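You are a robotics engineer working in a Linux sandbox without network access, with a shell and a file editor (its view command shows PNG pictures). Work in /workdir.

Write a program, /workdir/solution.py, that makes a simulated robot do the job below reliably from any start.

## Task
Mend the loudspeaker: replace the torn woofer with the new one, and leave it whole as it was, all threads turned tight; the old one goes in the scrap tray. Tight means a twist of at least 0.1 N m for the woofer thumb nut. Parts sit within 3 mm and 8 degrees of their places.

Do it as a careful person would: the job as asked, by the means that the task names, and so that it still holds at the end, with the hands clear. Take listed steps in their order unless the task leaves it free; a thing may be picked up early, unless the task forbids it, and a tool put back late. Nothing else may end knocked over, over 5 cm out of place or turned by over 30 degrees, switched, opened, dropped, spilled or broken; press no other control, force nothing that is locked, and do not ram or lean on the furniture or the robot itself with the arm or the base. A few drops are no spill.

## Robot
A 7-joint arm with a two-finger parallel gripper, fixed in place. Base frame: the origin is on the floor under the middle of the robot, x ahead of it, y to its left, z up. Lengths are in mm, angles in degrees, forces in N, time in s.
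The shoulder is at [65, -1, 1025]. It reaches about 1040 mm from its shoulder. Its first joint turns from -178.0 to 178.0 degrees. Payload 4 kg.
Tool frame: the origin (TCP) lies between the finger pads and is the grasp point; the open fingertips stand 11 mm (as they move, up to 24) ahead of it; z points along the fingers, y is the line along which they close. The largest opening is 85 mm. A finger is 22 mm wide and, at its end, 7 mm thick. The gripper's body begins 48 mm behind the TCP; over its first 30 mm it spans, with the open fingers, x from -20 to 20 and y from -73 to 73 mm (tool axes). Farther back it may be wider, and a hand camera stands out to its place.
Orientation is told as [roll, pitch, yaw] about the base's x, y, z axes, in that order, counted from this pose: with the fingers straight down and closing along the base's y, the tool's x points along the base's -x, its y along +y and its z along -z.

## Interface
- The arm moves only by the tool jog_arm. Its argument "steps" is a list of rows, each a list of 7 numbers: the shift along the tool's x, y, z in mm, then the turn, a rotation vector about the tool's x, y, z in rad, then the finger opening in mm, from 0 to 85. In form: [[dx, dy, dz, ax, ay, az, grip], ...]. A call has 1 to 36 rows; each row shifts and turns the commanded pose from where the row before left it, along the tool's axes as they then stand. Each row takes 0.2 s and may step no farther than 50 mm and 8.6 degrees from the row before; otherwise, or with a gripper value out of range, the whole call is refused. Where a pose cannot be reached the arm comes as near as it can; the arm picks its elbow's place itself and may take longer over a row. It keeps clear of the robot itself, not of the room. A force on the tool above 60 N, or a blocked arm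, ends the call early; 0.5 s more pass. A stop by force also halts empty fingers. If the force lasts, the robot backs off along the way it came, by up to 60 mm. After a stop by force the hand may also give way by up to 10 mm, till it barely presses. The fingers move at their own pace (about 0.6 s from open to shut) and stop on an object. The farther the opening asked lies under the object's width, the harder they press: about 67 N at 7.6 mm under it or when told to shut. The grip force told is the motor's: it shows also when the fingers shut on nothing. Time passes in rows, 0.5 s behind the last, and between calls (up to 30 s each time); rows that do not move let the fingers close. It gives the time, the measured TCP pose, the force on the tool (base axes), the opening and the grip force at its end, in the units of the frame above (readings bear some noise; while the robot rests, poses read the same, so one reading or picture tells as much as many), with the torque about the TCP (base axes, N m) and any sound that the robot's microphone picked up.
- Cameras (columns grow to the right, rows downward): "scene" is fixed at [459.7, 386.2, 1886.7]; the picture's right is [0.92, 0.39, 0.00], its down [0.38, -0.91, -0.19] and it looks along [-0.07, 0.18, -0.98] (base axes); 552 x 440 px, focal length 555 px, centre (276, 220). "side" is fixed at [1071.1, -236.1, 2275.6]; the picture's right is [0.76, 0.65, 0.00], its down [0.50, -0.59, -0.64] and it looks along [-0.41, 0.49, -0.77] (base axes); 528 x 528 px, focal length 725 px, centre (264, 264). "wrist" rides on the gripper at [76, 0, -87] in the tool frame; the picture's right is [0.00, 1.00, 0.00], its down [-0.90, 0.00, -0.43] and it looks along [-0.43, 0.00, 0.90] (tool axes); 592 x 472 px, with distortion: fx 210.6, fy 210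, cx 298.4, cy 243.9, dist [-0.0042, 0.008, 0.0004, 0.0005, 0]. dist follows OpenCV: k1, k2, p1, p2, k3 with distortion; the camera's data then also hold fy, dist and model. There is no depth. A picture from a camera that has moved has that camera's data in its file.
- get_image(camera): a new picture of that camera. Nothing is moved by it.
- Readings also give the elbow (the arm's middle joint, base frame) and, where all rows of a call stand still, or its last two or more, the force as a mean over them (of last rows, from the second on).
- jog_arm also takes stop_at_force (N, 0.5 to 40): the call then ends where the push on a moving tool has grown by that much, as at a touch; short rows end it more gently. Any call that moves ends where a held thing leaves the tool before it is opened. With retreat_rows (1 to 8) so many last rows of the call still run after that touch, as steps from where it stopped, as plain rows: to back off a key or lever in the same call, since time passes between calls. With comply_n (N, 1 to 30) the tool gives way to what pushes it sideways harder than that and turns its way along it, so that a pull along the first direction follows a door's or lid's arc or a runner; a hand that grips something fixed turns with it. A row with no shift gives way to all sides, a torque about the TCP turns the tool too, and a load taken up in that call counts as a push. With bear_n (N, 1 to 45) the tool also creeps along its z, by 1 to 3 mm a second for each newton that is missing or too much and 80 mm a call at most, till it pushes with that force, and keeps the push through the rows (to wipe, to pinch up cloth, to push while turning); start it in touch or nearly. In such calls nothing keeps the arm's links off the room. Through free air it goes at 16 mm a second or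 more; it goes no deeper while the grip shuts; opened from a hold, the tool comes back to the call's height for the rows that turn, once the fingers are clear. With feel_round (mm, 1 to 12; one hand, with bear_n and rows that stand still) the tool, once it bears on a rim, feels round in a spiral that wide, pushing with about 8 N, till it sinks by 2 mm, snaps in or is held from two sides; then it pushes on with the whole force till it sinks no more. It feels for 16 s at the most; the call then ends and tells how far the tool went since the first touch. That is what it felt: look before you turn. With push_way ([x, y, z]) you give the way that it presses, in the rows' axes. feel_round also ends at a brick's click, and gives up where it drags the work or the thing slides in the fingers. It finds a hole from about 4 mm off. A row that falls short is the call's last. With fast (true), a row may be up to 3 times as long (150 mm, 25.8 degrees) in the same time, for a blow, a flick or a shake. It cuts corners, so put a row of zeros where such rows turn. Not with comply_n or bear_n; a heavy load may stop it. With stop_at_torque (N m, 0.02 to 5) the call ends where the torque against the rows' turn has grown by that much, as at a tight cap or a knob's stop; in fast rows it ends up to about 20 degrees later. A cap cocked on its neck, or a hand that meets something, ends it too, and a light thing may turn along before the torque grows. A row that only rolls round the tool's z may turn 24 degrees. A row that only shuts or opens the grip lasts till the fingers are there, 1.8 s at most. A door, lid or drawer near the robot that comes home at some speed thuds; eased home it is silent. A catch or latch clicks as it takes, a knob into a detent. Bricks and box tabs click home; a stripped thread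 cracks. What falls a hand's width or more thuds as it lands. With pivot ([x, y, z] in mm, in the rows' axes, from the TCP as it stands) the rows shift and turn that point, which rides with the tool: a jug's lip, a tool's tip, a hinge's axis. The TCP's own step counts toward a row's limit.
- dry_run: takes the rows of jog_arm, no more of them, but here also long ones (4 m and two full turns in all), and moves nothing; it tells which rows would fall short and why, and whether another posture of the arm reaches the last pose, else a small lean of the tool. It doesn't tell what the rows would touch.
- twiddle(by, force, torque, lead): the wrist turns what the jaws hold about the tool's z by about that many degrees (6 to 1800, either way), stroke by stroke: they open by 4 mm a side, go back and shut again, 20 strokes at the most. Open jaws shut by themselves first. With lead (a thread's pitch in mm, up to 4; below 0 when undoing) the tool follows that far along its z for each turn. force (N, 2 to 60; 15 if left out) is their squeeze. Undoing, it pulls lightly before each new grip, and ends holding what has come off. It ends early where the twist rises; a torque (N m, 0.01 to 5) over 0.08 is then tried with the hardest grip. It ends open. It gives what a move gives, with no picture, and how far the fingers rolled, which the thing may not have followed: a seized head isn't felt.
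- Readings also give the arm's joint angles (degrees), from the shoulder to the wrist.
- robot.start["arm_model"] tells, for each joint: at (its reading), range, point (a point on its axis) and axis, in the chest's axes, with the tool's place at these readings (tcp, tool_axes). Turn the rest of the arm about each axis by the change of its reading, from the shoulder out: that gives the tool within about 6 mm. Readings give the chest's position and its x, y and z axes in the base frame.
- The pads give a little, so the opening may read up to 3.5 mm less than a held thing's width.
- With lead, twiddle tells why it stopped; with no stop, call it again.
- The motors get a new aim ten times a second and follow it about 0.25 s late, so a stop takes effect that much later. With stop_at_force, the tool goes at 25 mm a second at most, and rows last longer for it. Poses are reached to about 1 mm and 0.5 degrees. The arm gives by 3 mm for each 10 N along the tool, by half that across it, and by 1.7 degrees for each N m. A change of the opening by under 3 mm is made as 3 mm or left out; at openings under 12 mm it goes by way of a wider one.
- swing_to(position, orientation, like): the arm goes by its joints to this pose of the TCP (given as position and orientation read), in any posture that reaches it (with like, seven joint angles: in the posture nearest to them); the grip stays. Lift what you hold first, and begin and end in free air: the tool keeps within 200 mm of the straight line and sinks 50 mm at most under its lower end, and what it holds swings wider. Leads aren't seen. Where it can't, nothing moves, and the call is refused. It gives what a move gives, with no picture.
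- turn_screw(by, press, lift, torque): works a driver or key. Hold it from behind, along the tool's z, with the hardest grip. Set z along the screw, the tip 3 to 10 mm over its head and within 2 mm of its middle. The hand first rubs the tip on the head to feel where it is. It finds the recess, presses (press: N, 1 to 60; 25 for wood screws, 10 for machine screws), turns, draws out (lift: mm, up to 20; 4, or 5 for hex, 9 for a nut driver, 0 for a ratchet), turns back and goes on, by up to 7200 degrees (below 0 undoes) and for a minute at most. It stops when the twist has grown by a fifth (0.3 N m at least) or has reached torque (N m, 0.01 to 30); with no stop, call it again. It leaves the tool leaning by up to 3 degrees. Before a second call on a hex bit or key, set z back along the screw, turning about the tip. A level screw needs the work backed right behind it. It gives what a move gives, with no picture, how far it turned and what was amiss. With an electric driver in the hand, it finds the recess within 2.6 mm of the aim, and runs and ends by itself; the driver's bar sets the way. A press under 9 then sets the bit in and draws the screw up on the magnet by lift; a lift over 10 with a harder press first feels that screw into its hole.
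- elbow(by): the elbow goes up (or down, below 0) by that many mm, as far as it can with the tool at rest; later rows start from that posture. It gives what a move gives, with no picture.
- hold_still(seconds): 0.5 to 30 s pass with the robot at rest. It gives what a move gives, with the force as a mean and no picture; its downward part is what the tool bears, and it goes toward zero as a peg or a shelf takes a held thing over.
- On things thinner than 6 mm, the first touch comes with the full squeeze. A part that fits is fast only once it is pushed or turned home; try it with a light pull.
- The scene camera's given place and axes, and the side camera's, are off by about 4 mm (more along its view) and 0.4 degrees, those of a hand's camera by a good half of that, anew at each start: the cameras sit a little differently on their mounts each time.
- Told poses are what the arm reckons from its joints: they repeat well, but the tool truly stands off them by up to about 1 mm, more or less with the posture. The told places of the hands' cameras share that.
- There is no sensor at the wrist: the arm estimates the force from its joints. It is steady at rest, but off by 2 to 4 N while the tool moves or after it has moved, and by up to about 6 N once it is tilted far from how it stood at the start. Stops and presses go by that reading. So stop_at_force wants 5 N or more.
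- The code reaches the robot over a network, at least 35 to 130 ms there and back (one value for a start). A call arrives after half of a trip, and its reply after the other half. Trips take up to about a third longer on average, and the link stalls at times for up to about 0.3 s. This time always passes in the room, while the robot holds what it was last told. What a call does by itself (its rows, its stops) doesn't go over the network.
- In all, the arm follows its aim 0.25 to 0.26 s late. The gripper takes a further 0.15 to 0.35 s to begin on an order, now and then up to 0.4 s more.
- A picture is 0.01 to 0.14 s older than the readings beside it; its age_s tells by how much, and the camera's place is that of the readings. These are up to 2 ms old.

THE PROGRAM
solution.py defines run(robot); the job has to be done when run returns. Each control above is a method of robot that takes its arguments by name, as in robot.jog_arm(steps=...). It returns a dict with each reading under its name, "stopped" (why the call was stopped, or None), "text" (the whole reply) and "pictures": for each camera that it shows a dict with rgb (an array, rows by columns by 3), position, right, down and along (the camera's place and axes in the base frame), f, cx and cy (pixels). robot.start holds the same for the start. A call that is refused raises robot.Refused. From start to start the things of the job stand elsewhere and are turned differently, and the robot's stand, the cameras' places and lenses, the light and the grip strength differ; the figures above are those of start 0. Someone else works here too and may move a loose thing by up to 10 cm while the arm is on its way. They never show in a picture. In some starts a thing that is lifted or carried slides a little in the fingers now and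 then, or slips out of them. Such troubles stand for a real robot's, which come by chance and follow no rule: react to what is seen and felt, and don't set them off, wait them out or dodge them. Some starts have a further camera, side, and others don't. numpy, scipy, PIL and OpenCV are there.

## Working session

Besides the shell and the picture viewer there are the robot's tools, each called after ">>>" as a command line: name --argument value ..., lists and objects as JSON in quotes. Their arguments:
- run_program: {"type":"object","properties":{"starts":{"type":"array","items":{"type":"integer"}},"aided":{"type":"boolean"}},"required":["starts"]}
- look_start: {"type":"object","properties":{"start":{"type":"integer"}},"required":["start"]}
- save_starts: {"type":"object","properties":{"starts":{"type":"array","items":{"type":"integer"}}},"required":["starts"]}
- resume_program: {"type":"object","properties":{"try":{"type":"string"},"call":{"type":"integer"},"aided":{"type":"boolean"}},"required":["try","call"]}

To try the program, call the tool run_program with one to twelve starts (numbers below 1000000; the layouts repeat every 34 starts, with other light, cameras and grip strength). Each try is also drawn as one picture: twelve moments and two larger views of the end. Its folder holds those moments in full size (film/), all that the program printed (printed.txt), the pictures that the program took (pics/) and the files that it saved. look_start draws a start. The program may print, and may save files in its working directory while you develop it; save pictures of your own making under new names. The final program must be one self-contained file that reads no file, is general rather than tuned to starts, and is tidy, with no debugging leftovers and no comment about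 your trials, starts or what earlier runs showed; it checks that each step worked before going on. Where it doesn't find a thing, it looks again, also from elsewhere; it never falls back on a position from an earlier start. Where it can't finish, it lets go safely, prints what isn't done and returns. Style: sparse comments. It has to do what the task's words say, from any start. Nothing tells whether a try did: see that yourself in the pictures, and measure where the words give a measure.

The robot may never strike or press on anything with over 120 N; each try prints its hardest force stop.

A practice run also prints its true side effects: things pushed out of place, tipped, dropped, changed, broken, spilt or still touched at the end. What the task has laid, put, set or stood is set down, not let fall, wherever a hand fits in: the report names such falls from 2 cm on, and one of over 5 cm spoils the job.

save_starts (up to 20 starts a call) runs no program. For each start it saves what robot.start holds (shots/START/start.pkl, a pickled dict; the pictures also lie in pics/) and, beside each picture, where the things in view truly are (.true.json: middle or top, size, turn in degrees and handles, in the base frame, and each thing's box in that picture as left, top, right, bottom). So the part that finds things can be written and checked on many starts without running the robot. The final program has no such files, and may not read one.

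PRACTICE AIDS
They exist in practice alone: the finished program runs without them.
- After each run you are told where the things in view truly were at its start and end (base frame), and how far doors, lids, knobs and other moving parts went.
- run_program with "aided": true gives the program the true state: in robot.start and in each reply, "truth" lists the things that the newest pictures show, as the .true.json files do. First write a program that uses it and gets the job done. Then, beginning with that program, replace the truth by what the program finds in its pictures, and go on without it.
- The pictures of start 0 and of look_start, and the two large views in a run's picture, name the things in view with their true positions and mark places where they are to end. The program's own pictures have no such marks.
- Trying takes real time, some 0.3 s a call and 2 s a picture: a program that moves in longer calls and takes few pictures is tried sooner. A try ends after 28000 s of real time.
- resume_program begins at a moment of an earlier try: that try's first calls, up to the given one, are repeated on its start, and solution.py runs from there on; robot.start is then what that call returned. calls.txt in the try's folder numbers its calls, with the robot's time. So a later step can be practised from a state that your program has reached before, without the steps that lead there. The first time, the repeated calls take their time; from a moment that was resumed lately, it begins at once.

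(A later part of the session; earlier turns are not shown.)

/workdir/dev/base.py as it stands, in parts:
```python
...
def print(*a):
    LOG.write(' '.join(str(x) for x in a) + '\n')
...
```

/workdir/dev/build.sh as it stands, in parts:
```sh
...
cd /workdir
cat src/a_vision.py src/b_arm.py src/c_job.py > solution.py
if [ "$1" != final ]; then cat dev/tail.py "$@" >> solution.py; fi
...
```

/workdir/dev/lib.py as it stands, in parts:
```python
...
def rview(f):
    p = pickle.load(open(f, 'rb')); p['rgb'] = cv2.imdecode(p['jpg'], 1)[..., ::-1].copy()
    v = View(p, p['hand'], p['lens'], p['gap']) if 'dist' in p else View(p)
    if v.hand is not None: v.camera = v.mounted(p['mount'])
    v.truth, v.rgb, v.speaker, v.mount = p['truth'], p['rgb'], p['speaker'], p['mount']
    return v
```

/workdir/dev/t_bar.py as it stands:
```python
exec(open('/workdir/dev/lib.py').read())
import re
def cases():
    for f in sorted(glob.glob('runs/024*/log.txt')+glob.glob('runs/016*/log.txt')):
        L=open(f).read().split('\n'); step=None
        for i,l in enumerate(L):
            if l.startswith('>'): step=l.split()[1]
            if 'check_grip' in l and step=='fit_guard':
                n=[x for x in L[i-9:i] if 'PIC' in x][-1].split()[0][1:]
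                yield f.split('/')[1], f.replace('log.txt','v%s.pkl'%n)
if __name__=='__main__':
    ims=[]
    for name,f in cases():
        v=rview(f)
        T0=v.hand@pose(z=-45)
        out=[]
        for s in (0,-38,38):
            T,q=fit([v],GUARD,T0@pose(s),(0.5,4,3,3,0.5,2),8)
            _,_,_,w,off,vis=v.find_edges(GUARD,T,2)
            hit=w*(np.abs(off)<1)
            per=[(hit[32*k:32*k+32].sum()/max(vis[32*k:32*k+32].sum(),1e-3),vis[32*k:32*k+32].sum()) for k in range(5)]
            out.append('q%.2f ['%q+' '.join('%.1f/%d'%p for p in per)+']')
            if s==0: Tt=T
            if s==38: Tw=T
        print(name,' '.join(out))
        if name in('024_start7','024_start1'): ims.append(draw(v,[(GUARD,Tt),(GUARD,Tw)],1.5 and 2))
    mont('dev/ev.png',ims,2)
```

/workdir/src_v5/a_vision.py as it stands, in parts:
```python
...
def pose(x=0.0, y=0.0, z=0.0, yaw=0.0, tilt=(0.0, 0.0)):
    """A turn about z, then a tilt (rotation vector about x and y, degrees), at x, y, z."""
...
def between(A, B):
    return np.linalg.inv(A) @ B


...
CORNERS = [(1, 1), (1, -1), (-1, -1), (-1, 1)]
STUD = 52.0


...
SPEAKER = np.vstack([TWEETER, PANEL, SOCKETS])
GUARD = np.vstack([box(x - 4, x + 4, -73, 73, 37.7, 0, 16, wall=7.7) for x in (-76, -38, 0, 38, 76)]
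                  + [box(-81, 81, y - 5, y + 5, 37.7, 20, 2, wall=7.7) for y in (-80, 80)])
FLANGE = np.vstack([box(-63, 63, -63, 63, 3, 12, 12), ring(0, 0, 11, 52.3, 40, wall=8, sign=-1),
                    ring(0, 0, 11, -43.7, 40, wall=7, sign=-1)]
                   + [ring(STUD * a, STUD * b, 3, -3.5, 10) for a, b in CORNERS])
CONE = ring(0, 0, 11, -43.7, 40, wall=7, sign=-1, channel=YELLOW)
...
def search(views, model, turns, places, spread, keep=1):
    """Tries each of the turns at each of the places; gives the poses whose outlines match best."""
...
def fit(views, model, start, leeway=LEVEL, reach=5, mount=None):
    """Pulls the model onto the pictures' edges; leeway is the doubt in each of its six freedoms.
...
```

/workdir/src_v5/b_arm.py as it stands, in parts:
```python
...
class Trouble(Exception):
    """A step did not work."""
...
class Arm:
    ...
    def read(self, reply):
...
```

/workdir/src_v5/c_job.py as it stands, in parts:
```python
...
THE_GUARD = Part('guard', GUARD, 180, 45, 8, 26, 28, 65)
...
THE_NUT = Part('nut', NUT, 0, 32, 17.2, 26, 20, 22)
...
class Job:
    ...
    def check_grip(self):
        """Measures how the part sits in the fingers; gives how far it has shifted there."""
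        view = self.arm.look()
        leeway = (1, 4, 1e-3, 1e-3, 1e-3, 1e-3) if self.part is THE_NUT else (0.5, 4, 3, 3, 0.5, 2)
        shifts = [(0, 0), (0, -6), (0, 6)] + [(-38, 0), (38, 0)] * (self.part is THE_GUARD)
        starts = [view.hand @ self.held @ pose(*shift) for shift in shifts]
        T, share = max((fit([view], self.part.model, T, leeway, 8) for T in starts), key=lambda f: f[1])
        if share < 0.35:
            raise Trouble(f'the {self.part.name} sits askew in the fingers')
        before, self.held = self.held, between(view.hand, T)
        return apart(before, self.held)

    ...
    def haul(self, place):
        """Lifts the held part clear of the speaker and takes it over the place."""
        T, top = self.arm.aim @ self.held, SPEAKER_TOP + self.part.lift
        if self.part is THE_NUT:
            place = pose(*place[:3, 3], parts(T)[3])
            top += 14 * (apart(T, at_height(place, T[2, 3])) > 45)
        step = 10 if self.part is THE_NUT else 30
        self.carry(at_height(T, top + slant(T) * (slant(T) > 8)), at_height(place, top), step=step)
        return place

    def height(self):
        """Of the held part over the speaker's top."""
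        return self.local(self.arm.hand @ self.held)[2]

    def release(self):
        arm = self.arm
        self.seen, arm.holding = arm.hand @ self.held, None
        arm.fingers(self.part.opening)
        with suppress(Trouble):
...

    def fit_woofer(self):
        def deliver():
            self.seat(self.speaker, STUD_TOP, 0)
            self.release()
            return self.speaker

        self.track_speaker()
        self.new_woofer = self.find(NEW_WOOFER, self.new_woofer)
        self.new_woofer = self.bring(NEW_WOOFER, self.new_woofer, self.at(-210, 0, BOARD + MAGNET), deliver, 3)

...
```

View /workdir/dev/ev.png

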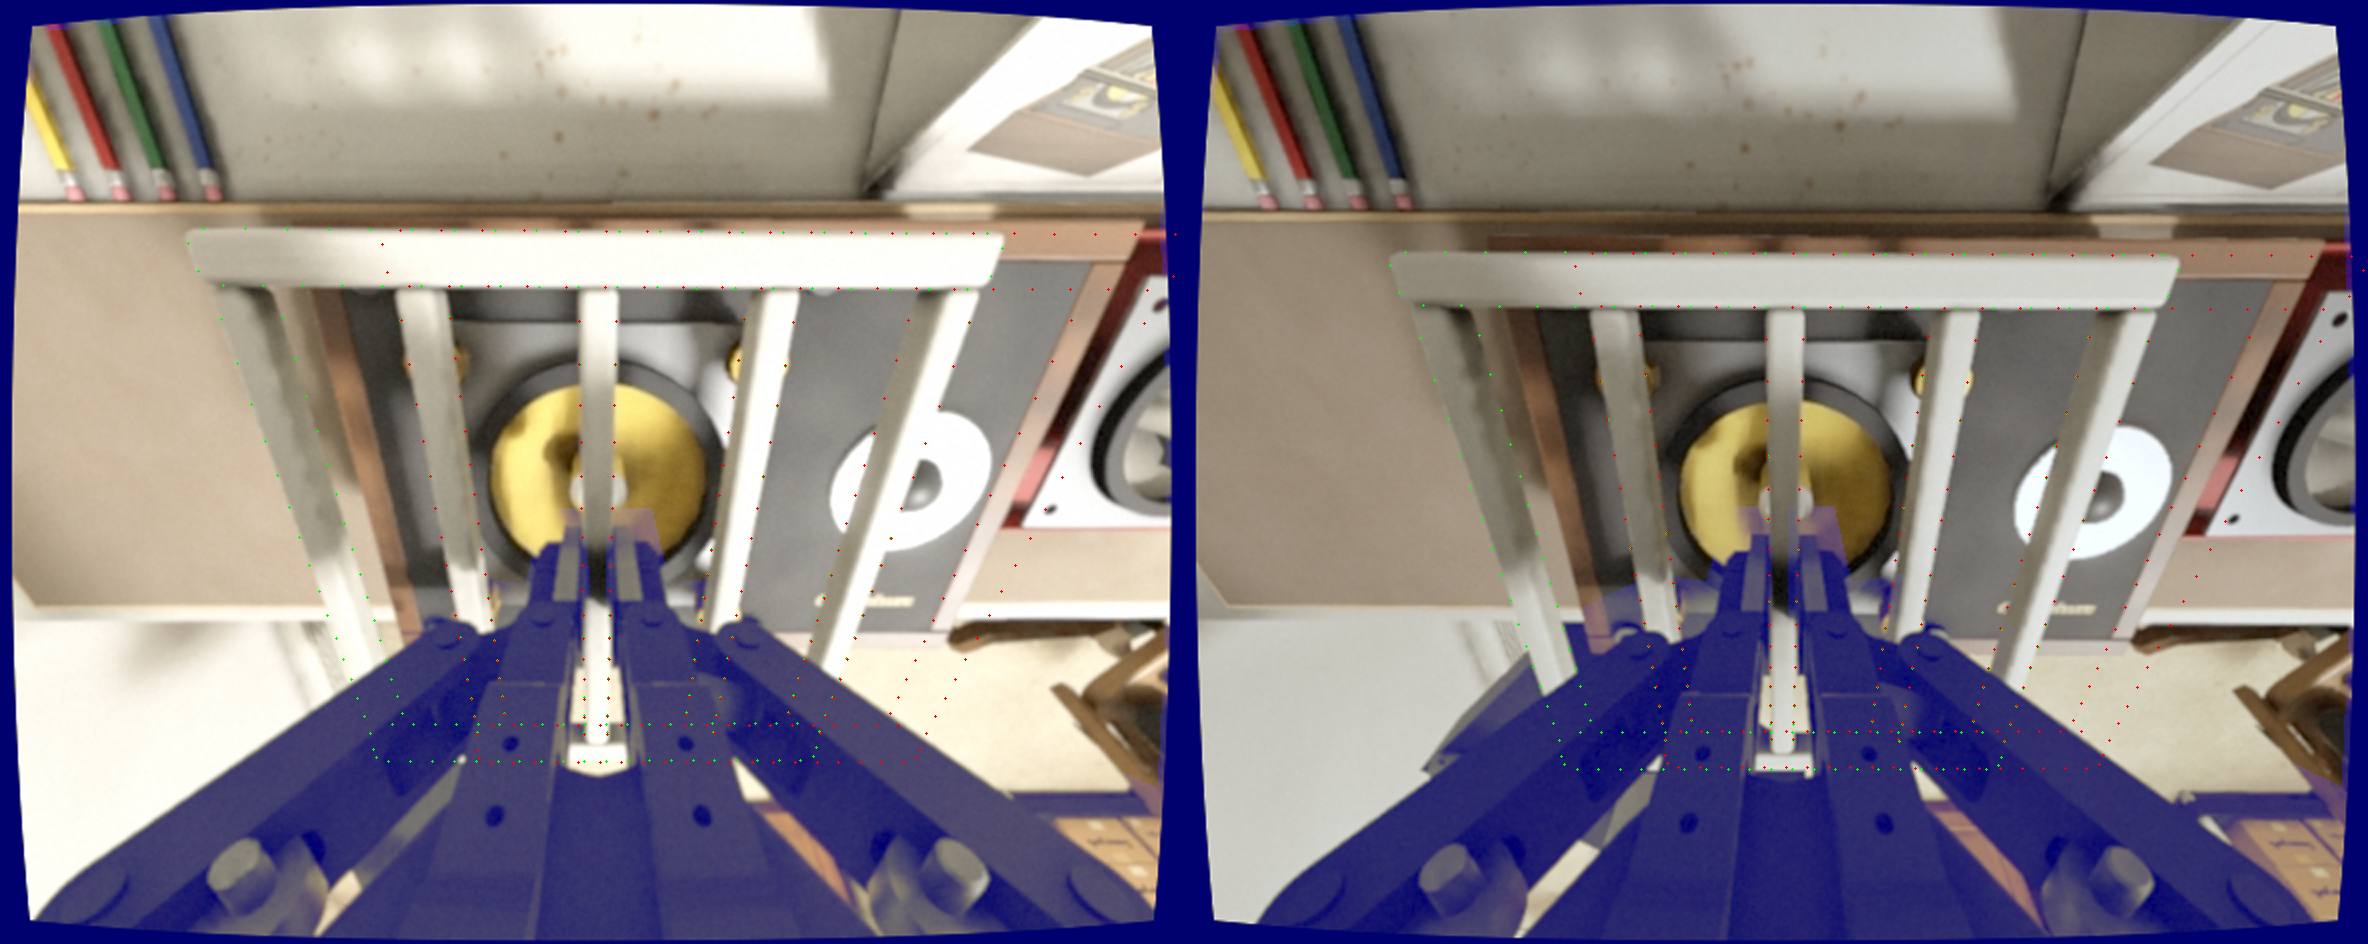

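```bash
cd /workdir && cp -r src src_v5 2>/dev/null; cat > dev/t_bar2.py <<'E'
exec(open('/workdir/dev/t_bar.py').read().split("if __name__")[0])
from multiprocessing import Pool
LW=(0.5,4,3,3,0.5,2)
def old(v,E):
    return max((fit([v],GUARD,E@pose(*s),LW,8) for s in [(0,0),(0,-6),(0,6),(-38,0),(38,0)]),key=lambda f:f[1])
def new(v,E,m=0.06,sh=[(0,0,0),(0,-6,0),(0,6,0),(0,0,-6)]):
    T,q=max((fit([v],GUARD,E@pose(*s),LW,8) for s in sh),key=lambda f:f[1])
    o=max((fit([v],GUARD,T@pose(x),LW,3) for x in (-38,38)),key=lambda f:f[1])
    return o if o[1]>q+m else (T,q)
def work(c):
    name,f=c; v=rview(f); rng=np.random.default_rng(len(name)+int(name.split('start')[1]))
    Tt,q=max((fit([v],GUARD,v.hand@pose(z=z),LW,8) for z in(-45,-49,-53)),key=lambda f:f[1])
    res=[]
    for k in range(10):
        bar=0 if k<8 else (38,-38)[k-8]
        d=pose(bar,rng.uniform(-7,7),rng.uniform(-1,9),0,(rng.uniform(-5,5),0))
        E=Tt@d
        r=[]
        for g in (old,new):
            T,s=g(v,E); e=between(Tt,T)[:3,3]
            r.append('ask' if s<.35 else 'bar' if abs(e[0])>20 else 'off' if np.hypot(*e[:2])>2 else 'ok')
        res.append((bar,*r))
    return res
if __name__=='__main__':
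    from collections import Counter
    R=sum(Pool(4).map(work,list(cases())),[])
    for b in (0,38,-38): print(b,'old',Counter(r[1] for r in R if r[0]==b),'new',Counter(r[2] for r in R if r[0]==b))
E
nproc; time OMP_NUM_THREADS=1 python3 dev/t_bar2.py
```

```text
2
0 old Counter({'ok': 153, 'bar': 25, 'off': 7, 'ask': 7}) new Counter({'ok': 159, 'off': 28, 'ask': 3, 'bar': 2})
38 old Counter({'bar': 13, 'ok': 5, 'ask': 3, 'off': 3}) new Counter({'ok': 13, 'bar': 11})
-38 old Counter({'bar': 15, 'ok': 6, 'off': 2, 'ask': 1}) new Counter({'ok': 23, 'ask': 1})
real	0m15.631s
user	0m30.347s
sys	0m0.203s
```

```bash
cd /workdir && cat > dev/t_bar3.py <<'E'
exec(open('/workdir/dev/t_bar2.py').read().split("def work")[0])
from functools import partial
def two(v,E,m=0.06,sh=None,again=False):
    best=lambda T,sh,r: max((fit([v],GUARD,T@pose(*s),LW,r) for s in sh),key=lambda f:f[1])
    T,q=best(E,sh,8)
    if again: T,q=best(T,sh,8)
    o=best(T,[(-38,),(38,)],3)
    return o if o[1]>q+m else (T,q)
G6=[(0,y,z) for y in(0,-6,6) for z in (0,-6)]
G3=[(0,y,0) for y in(0,-6,6)]
G15=[(0,y,z) for y in(0,-4,4,-8,8) for z in (0,-4,-8)]
V={'old':old,'g6':partial(two,sh=G6),'g6x2':partial(two,sh=G6,again=True),'g3x2':partial(two,sh=G3,again=True),'g15':partial(two,sh=G15)}
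def work(c):
    name,f=c; v=rview(f); rng=np.random.default_rng(len(name)+int(name.split('start')[1]))
    Tt,q=max((fit([v],GUARD,v.hand@pose(z=z),LW,8) for z in(-45,-49,-53)),key=lambda f:f[1])
    res=[]
    for k in range(10):
        small=k>=7
        d=pose(0,rng.uniform(-7,7),rng.uniform(-1,9),0,(rng.uniform(-5,5),0)) if not small else pose(0,rng.uniform(-1,1),rng.uniform(-1,1))
        r={}
        for n,g in V.items():
            T,s=g(v,Tt@d); e=between(Tt,T)[:3,3]
            r[n]='ask' if s<.35 else 'bar' if abs(e[0])>20 else 'off4' if np.hypot(*e[:2])>4 else 'off2' if np.hypot(*e[:2])>2 else 'ok'
        res.append((small,r))
    return res
if __name__=='__main__':
    from collections import Counter
    R=sum(Pool(2).map(work,list(cases())),[])
    for s in (False,True):
        for n in V: print(s,n,Counter(r[1][n] for r in R if r[0]==s))
E
time OMP_NUM_THREADS=1 python3 dev/t_bar3.py
```

```text
False old Counter({'ok': 134, 'bar': 23, 'ask': 5, 'off2': 4, 'off4': 2})
False g6 Counter({'ok': 165, 'bar': 1, 'off2': 1, 'off4': 1})
False g6x2 Counter({'ok': 168})
False g3x2 Counter({'ok': 148, 'ask': 8, 'off2': 6, 'off4': 5, 'bar': 1})
False g15 Counter({'ok': 168})
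True old Counter({'ok': 72})
True g6 Counter({'ok': 72})
True g6x2 Counter({'ok': 72})
True g3x2 Counter({'ok': 72})
True g15 Counter({'ok': 72})
real	1m6.198s
user	2m9.854s
sys	0m0.156s
```

```bash
cd /workdir && cat > dev/t_bar4.py <<'E'
exec(open('/workdir/dev/lib.py').read())
import re
from multiprocessing import Pool
LW=(0.5,4,3,3,0.5,2)
M=np.vstack([FLANGE,CONE])
def cases():
    for f in sorted(glob.glob('runs/024*/log.txt')+glob.glob('runs/016*/log.txt')):
        L=open(f).read().split('\n'); step=None; k=0
        for i,l in enumerate(L):
            if l.startswith('>'): step=l.split()[1]
            if 'check_grip' in l and step=='fit_woofer':
                n=[x for x in L[i-9:i] if 'PIC' in x][-1].split()[0][1:]
                h=[float(x) for x in re.search(r'held \((\S+) (\S+) (\S+) y(\S+) t(\S+),(\S+)\)',l).groups()]
                k+=1
                if k<=2: yield f.split('/')[1], f.replace('log.txt','v%s.pkl'%n), h
def best(v,T,sh): return max((fit([v],M,T@pose(*s),LW,8) for s in sh),key=lambda f:f[1])
V={'g3':[(0,y,0) for y in(0,-6,6)],'g15':[(0,y,z) for y in(0,-4,4,-8,8) for z in (0,-4,-8)]}
def work(c):
    name,f,h=c; v=rview(f); rng=np.random.default_rng(len(name)+int(name.split('start')[1]))
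    Tt=v.hand@pose(*h[:4],h[4:])
    res=[]
    for k in range(5):
        small=k>=3
        d=pose(0,rng.uniform(-7,7),rng.uniform(-1,7),0,(rng.uniform(-5,5),0)) if not small else pose(0,rng.uniform(-1,1),rng.uniform(-1,1))
        r={}
        for n,g in V.items():
            T,s=best(v,Tt@d,g); e=between(Tt,T)[:3,3]
            r[n]=(s,*e)
        res.append((small,r))
    return res
if __name__=='__main__':
    R=sum(Pool(2).map(work,list(cases())),[])
    for s in (False,True):
        for n in V:
            A=np.array([r[1][n] for r in R if r[0]==s]); h=np.hypot(A[:,1],A[:,2])
            print(s,n,len(A),'minq',A[:,0].min().round(2),'xy pct',np.percentile(h,[50,90,99,100]),'z',np.percentile(A[:,3],[0,5,50,95,100]))
E
time OMP_NUM_THREADS=1 python3 dev/t_bar4.py
```

```text
False g3 144 minq 0.56 xy pct [0.05 0.16 0.25 0.35] z [-0.23 -0.03  0.06  0.42  3.63]
False g15 144 minq 0.58 xy pct [0.05 0.16 0.4  0.5 ] z [-0.31 -0.17  0.02  0.36  0.48]
True g3 96 minq 0.58 xy pct [0.05 0.13 0.22 0.26] z [-0.13 -0.07  0.01  0.27  0.49]
True g15 96 minq 0.59 xy pct [0.06 0.16 0.34 0.4 ] z [-0.35 -0.27 -0.02  0.2   0.5 ]
real	0m19.931s
user	0m38.871s
sys	0m0.284s
```

```bash
cd /workdir && python3 - <<'E'
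p='src/c_job.py'; s=open(p).read()
a=s.index("        leeway = (1, 4, 1e-3, 1e-3, 1e-3, 1e-3) if self.part is THE_NUT")
b=s.index("        if share < 0.35:\n            raise Trouble(f'the {self.part.name} sits askew")
s=s[:a]+'''        if self.part is THE_NUT:
            leeway, slides = (1, 4, 1e-3, 1e-3, 1e-3, 1e-3), [pose(y=y) for y in (0, -6, 6)]
        else:
            leeway, slides = (0.5, 4, 3, 3, 0.5, 2), [pose(0, y, z) for y in (0, -4, 4, -8, 8) for z in (0, -4, -8)]

        def best(starts, reach):
            return max((fit([view], self.part.model, T, leeway, reach) for T in starts), key=lambda f: f[1])

        T, share = best([view.hand @ self.held @ slide for slide in slides], 8)
        if self.part is THE_GUARD:
            # one bar off, the outline matches almost as well, so that takes a clear lead
            beside, match = best([T @ pose(x) for x in (-BAR, BAR)], 3)
            if match > share + 0.06:
                T, share = beside, match
'''+s[b:]
open(p,'w').write(s)
p='src/a_vision.py'; s=open(p).read()
s=s.replace("STUD = 52.0\n","STUD, BAR = 52.0, 38.0\n")
s=s.replace("for x in (-76, -38, 0, 38, 76)]","for x in BAR * np.arange(-2, 3)]")
open(p,'w').write(s)
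E
diff -r src src_v5; dev/build.sh && timeout 550 python3 dev/mock.py 2>&1 | tail -5; awk 'length>120' src/*.py | wc -l
```

```text
diff -r src/a_vision.py src_v5/a_vision.py
68c68
< STUD, BAR = 52.0, 38.0
---
> STUD = 52.0
100c100
< GUARD = np.vstack([box(x - 4, x + 4, -73, 73, 37.7, 0, 16, wall=7.7) for x in BAR * np.arange(-2, 3)]
---
> GUARD = np.vstack([box(x - 4, x + 4, -73, 73, 37.7, 0, 16, wall=7.7) for x in (-76, -38, 0, 38, 76)]
diff -r src/c_job.py src_v5/c_job.py
279,292c279,282
<         if self.part is THE_NUT:
<             leeway, slides = (1, 4, 1e-3, 1e-3, 1e-3, 1e-3), [pose(y=y) for y in (0, -6, 6)]
<         else:
<             leeway, slides = (0.5, 4, 3, 3, 0.5, 2), [pose(0, y, z) for y in (0, -4, 4, -8, 8) for z in (0, -4, -8)]
< 
<         def best(starts, reach):
<             return max((fit([view], self.part.model, T, leeway, reach) for T in starts), key=lambda f: f[1])
< 
<         T, share = best([view.hand @ self.held @ slide for slide in slides], 8)
<         if self.part is THE_GUARD:
<             # one bar off, the outline matches almost as well, so that takes a clear lead
<             beside, match = best([T @ pose(x) for x in (-BAR, BAR)], 3)
<             if match > share + 0.06:
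<                 T, share = beside, match
---
>         leeway = (1, 4, 1e-3, 1e-3, 1e-3, 1e-3) if self.part is THE_NUT else (0.5, 4, 3, 3, 0.5, 2)
>         shifts = [(0, 0), (0, -6), (0, 6)] + [(-38, 0), (38, 0)] * (self.part is THE_GUARD)
>         starts = [view.hand @ self.held @ pose(*shift) for shift in shifts]
>         T, share = max((fit([view], self.part.model, T, leeway, 8) for T in starts), key=lambda f: f[1])
Only in src_v5: src
1154 solution.py
The loudspeaker is mended.
0
```

```bash
cd /workdir && rm -rf src_v5/src
```

```text
(no output)
```

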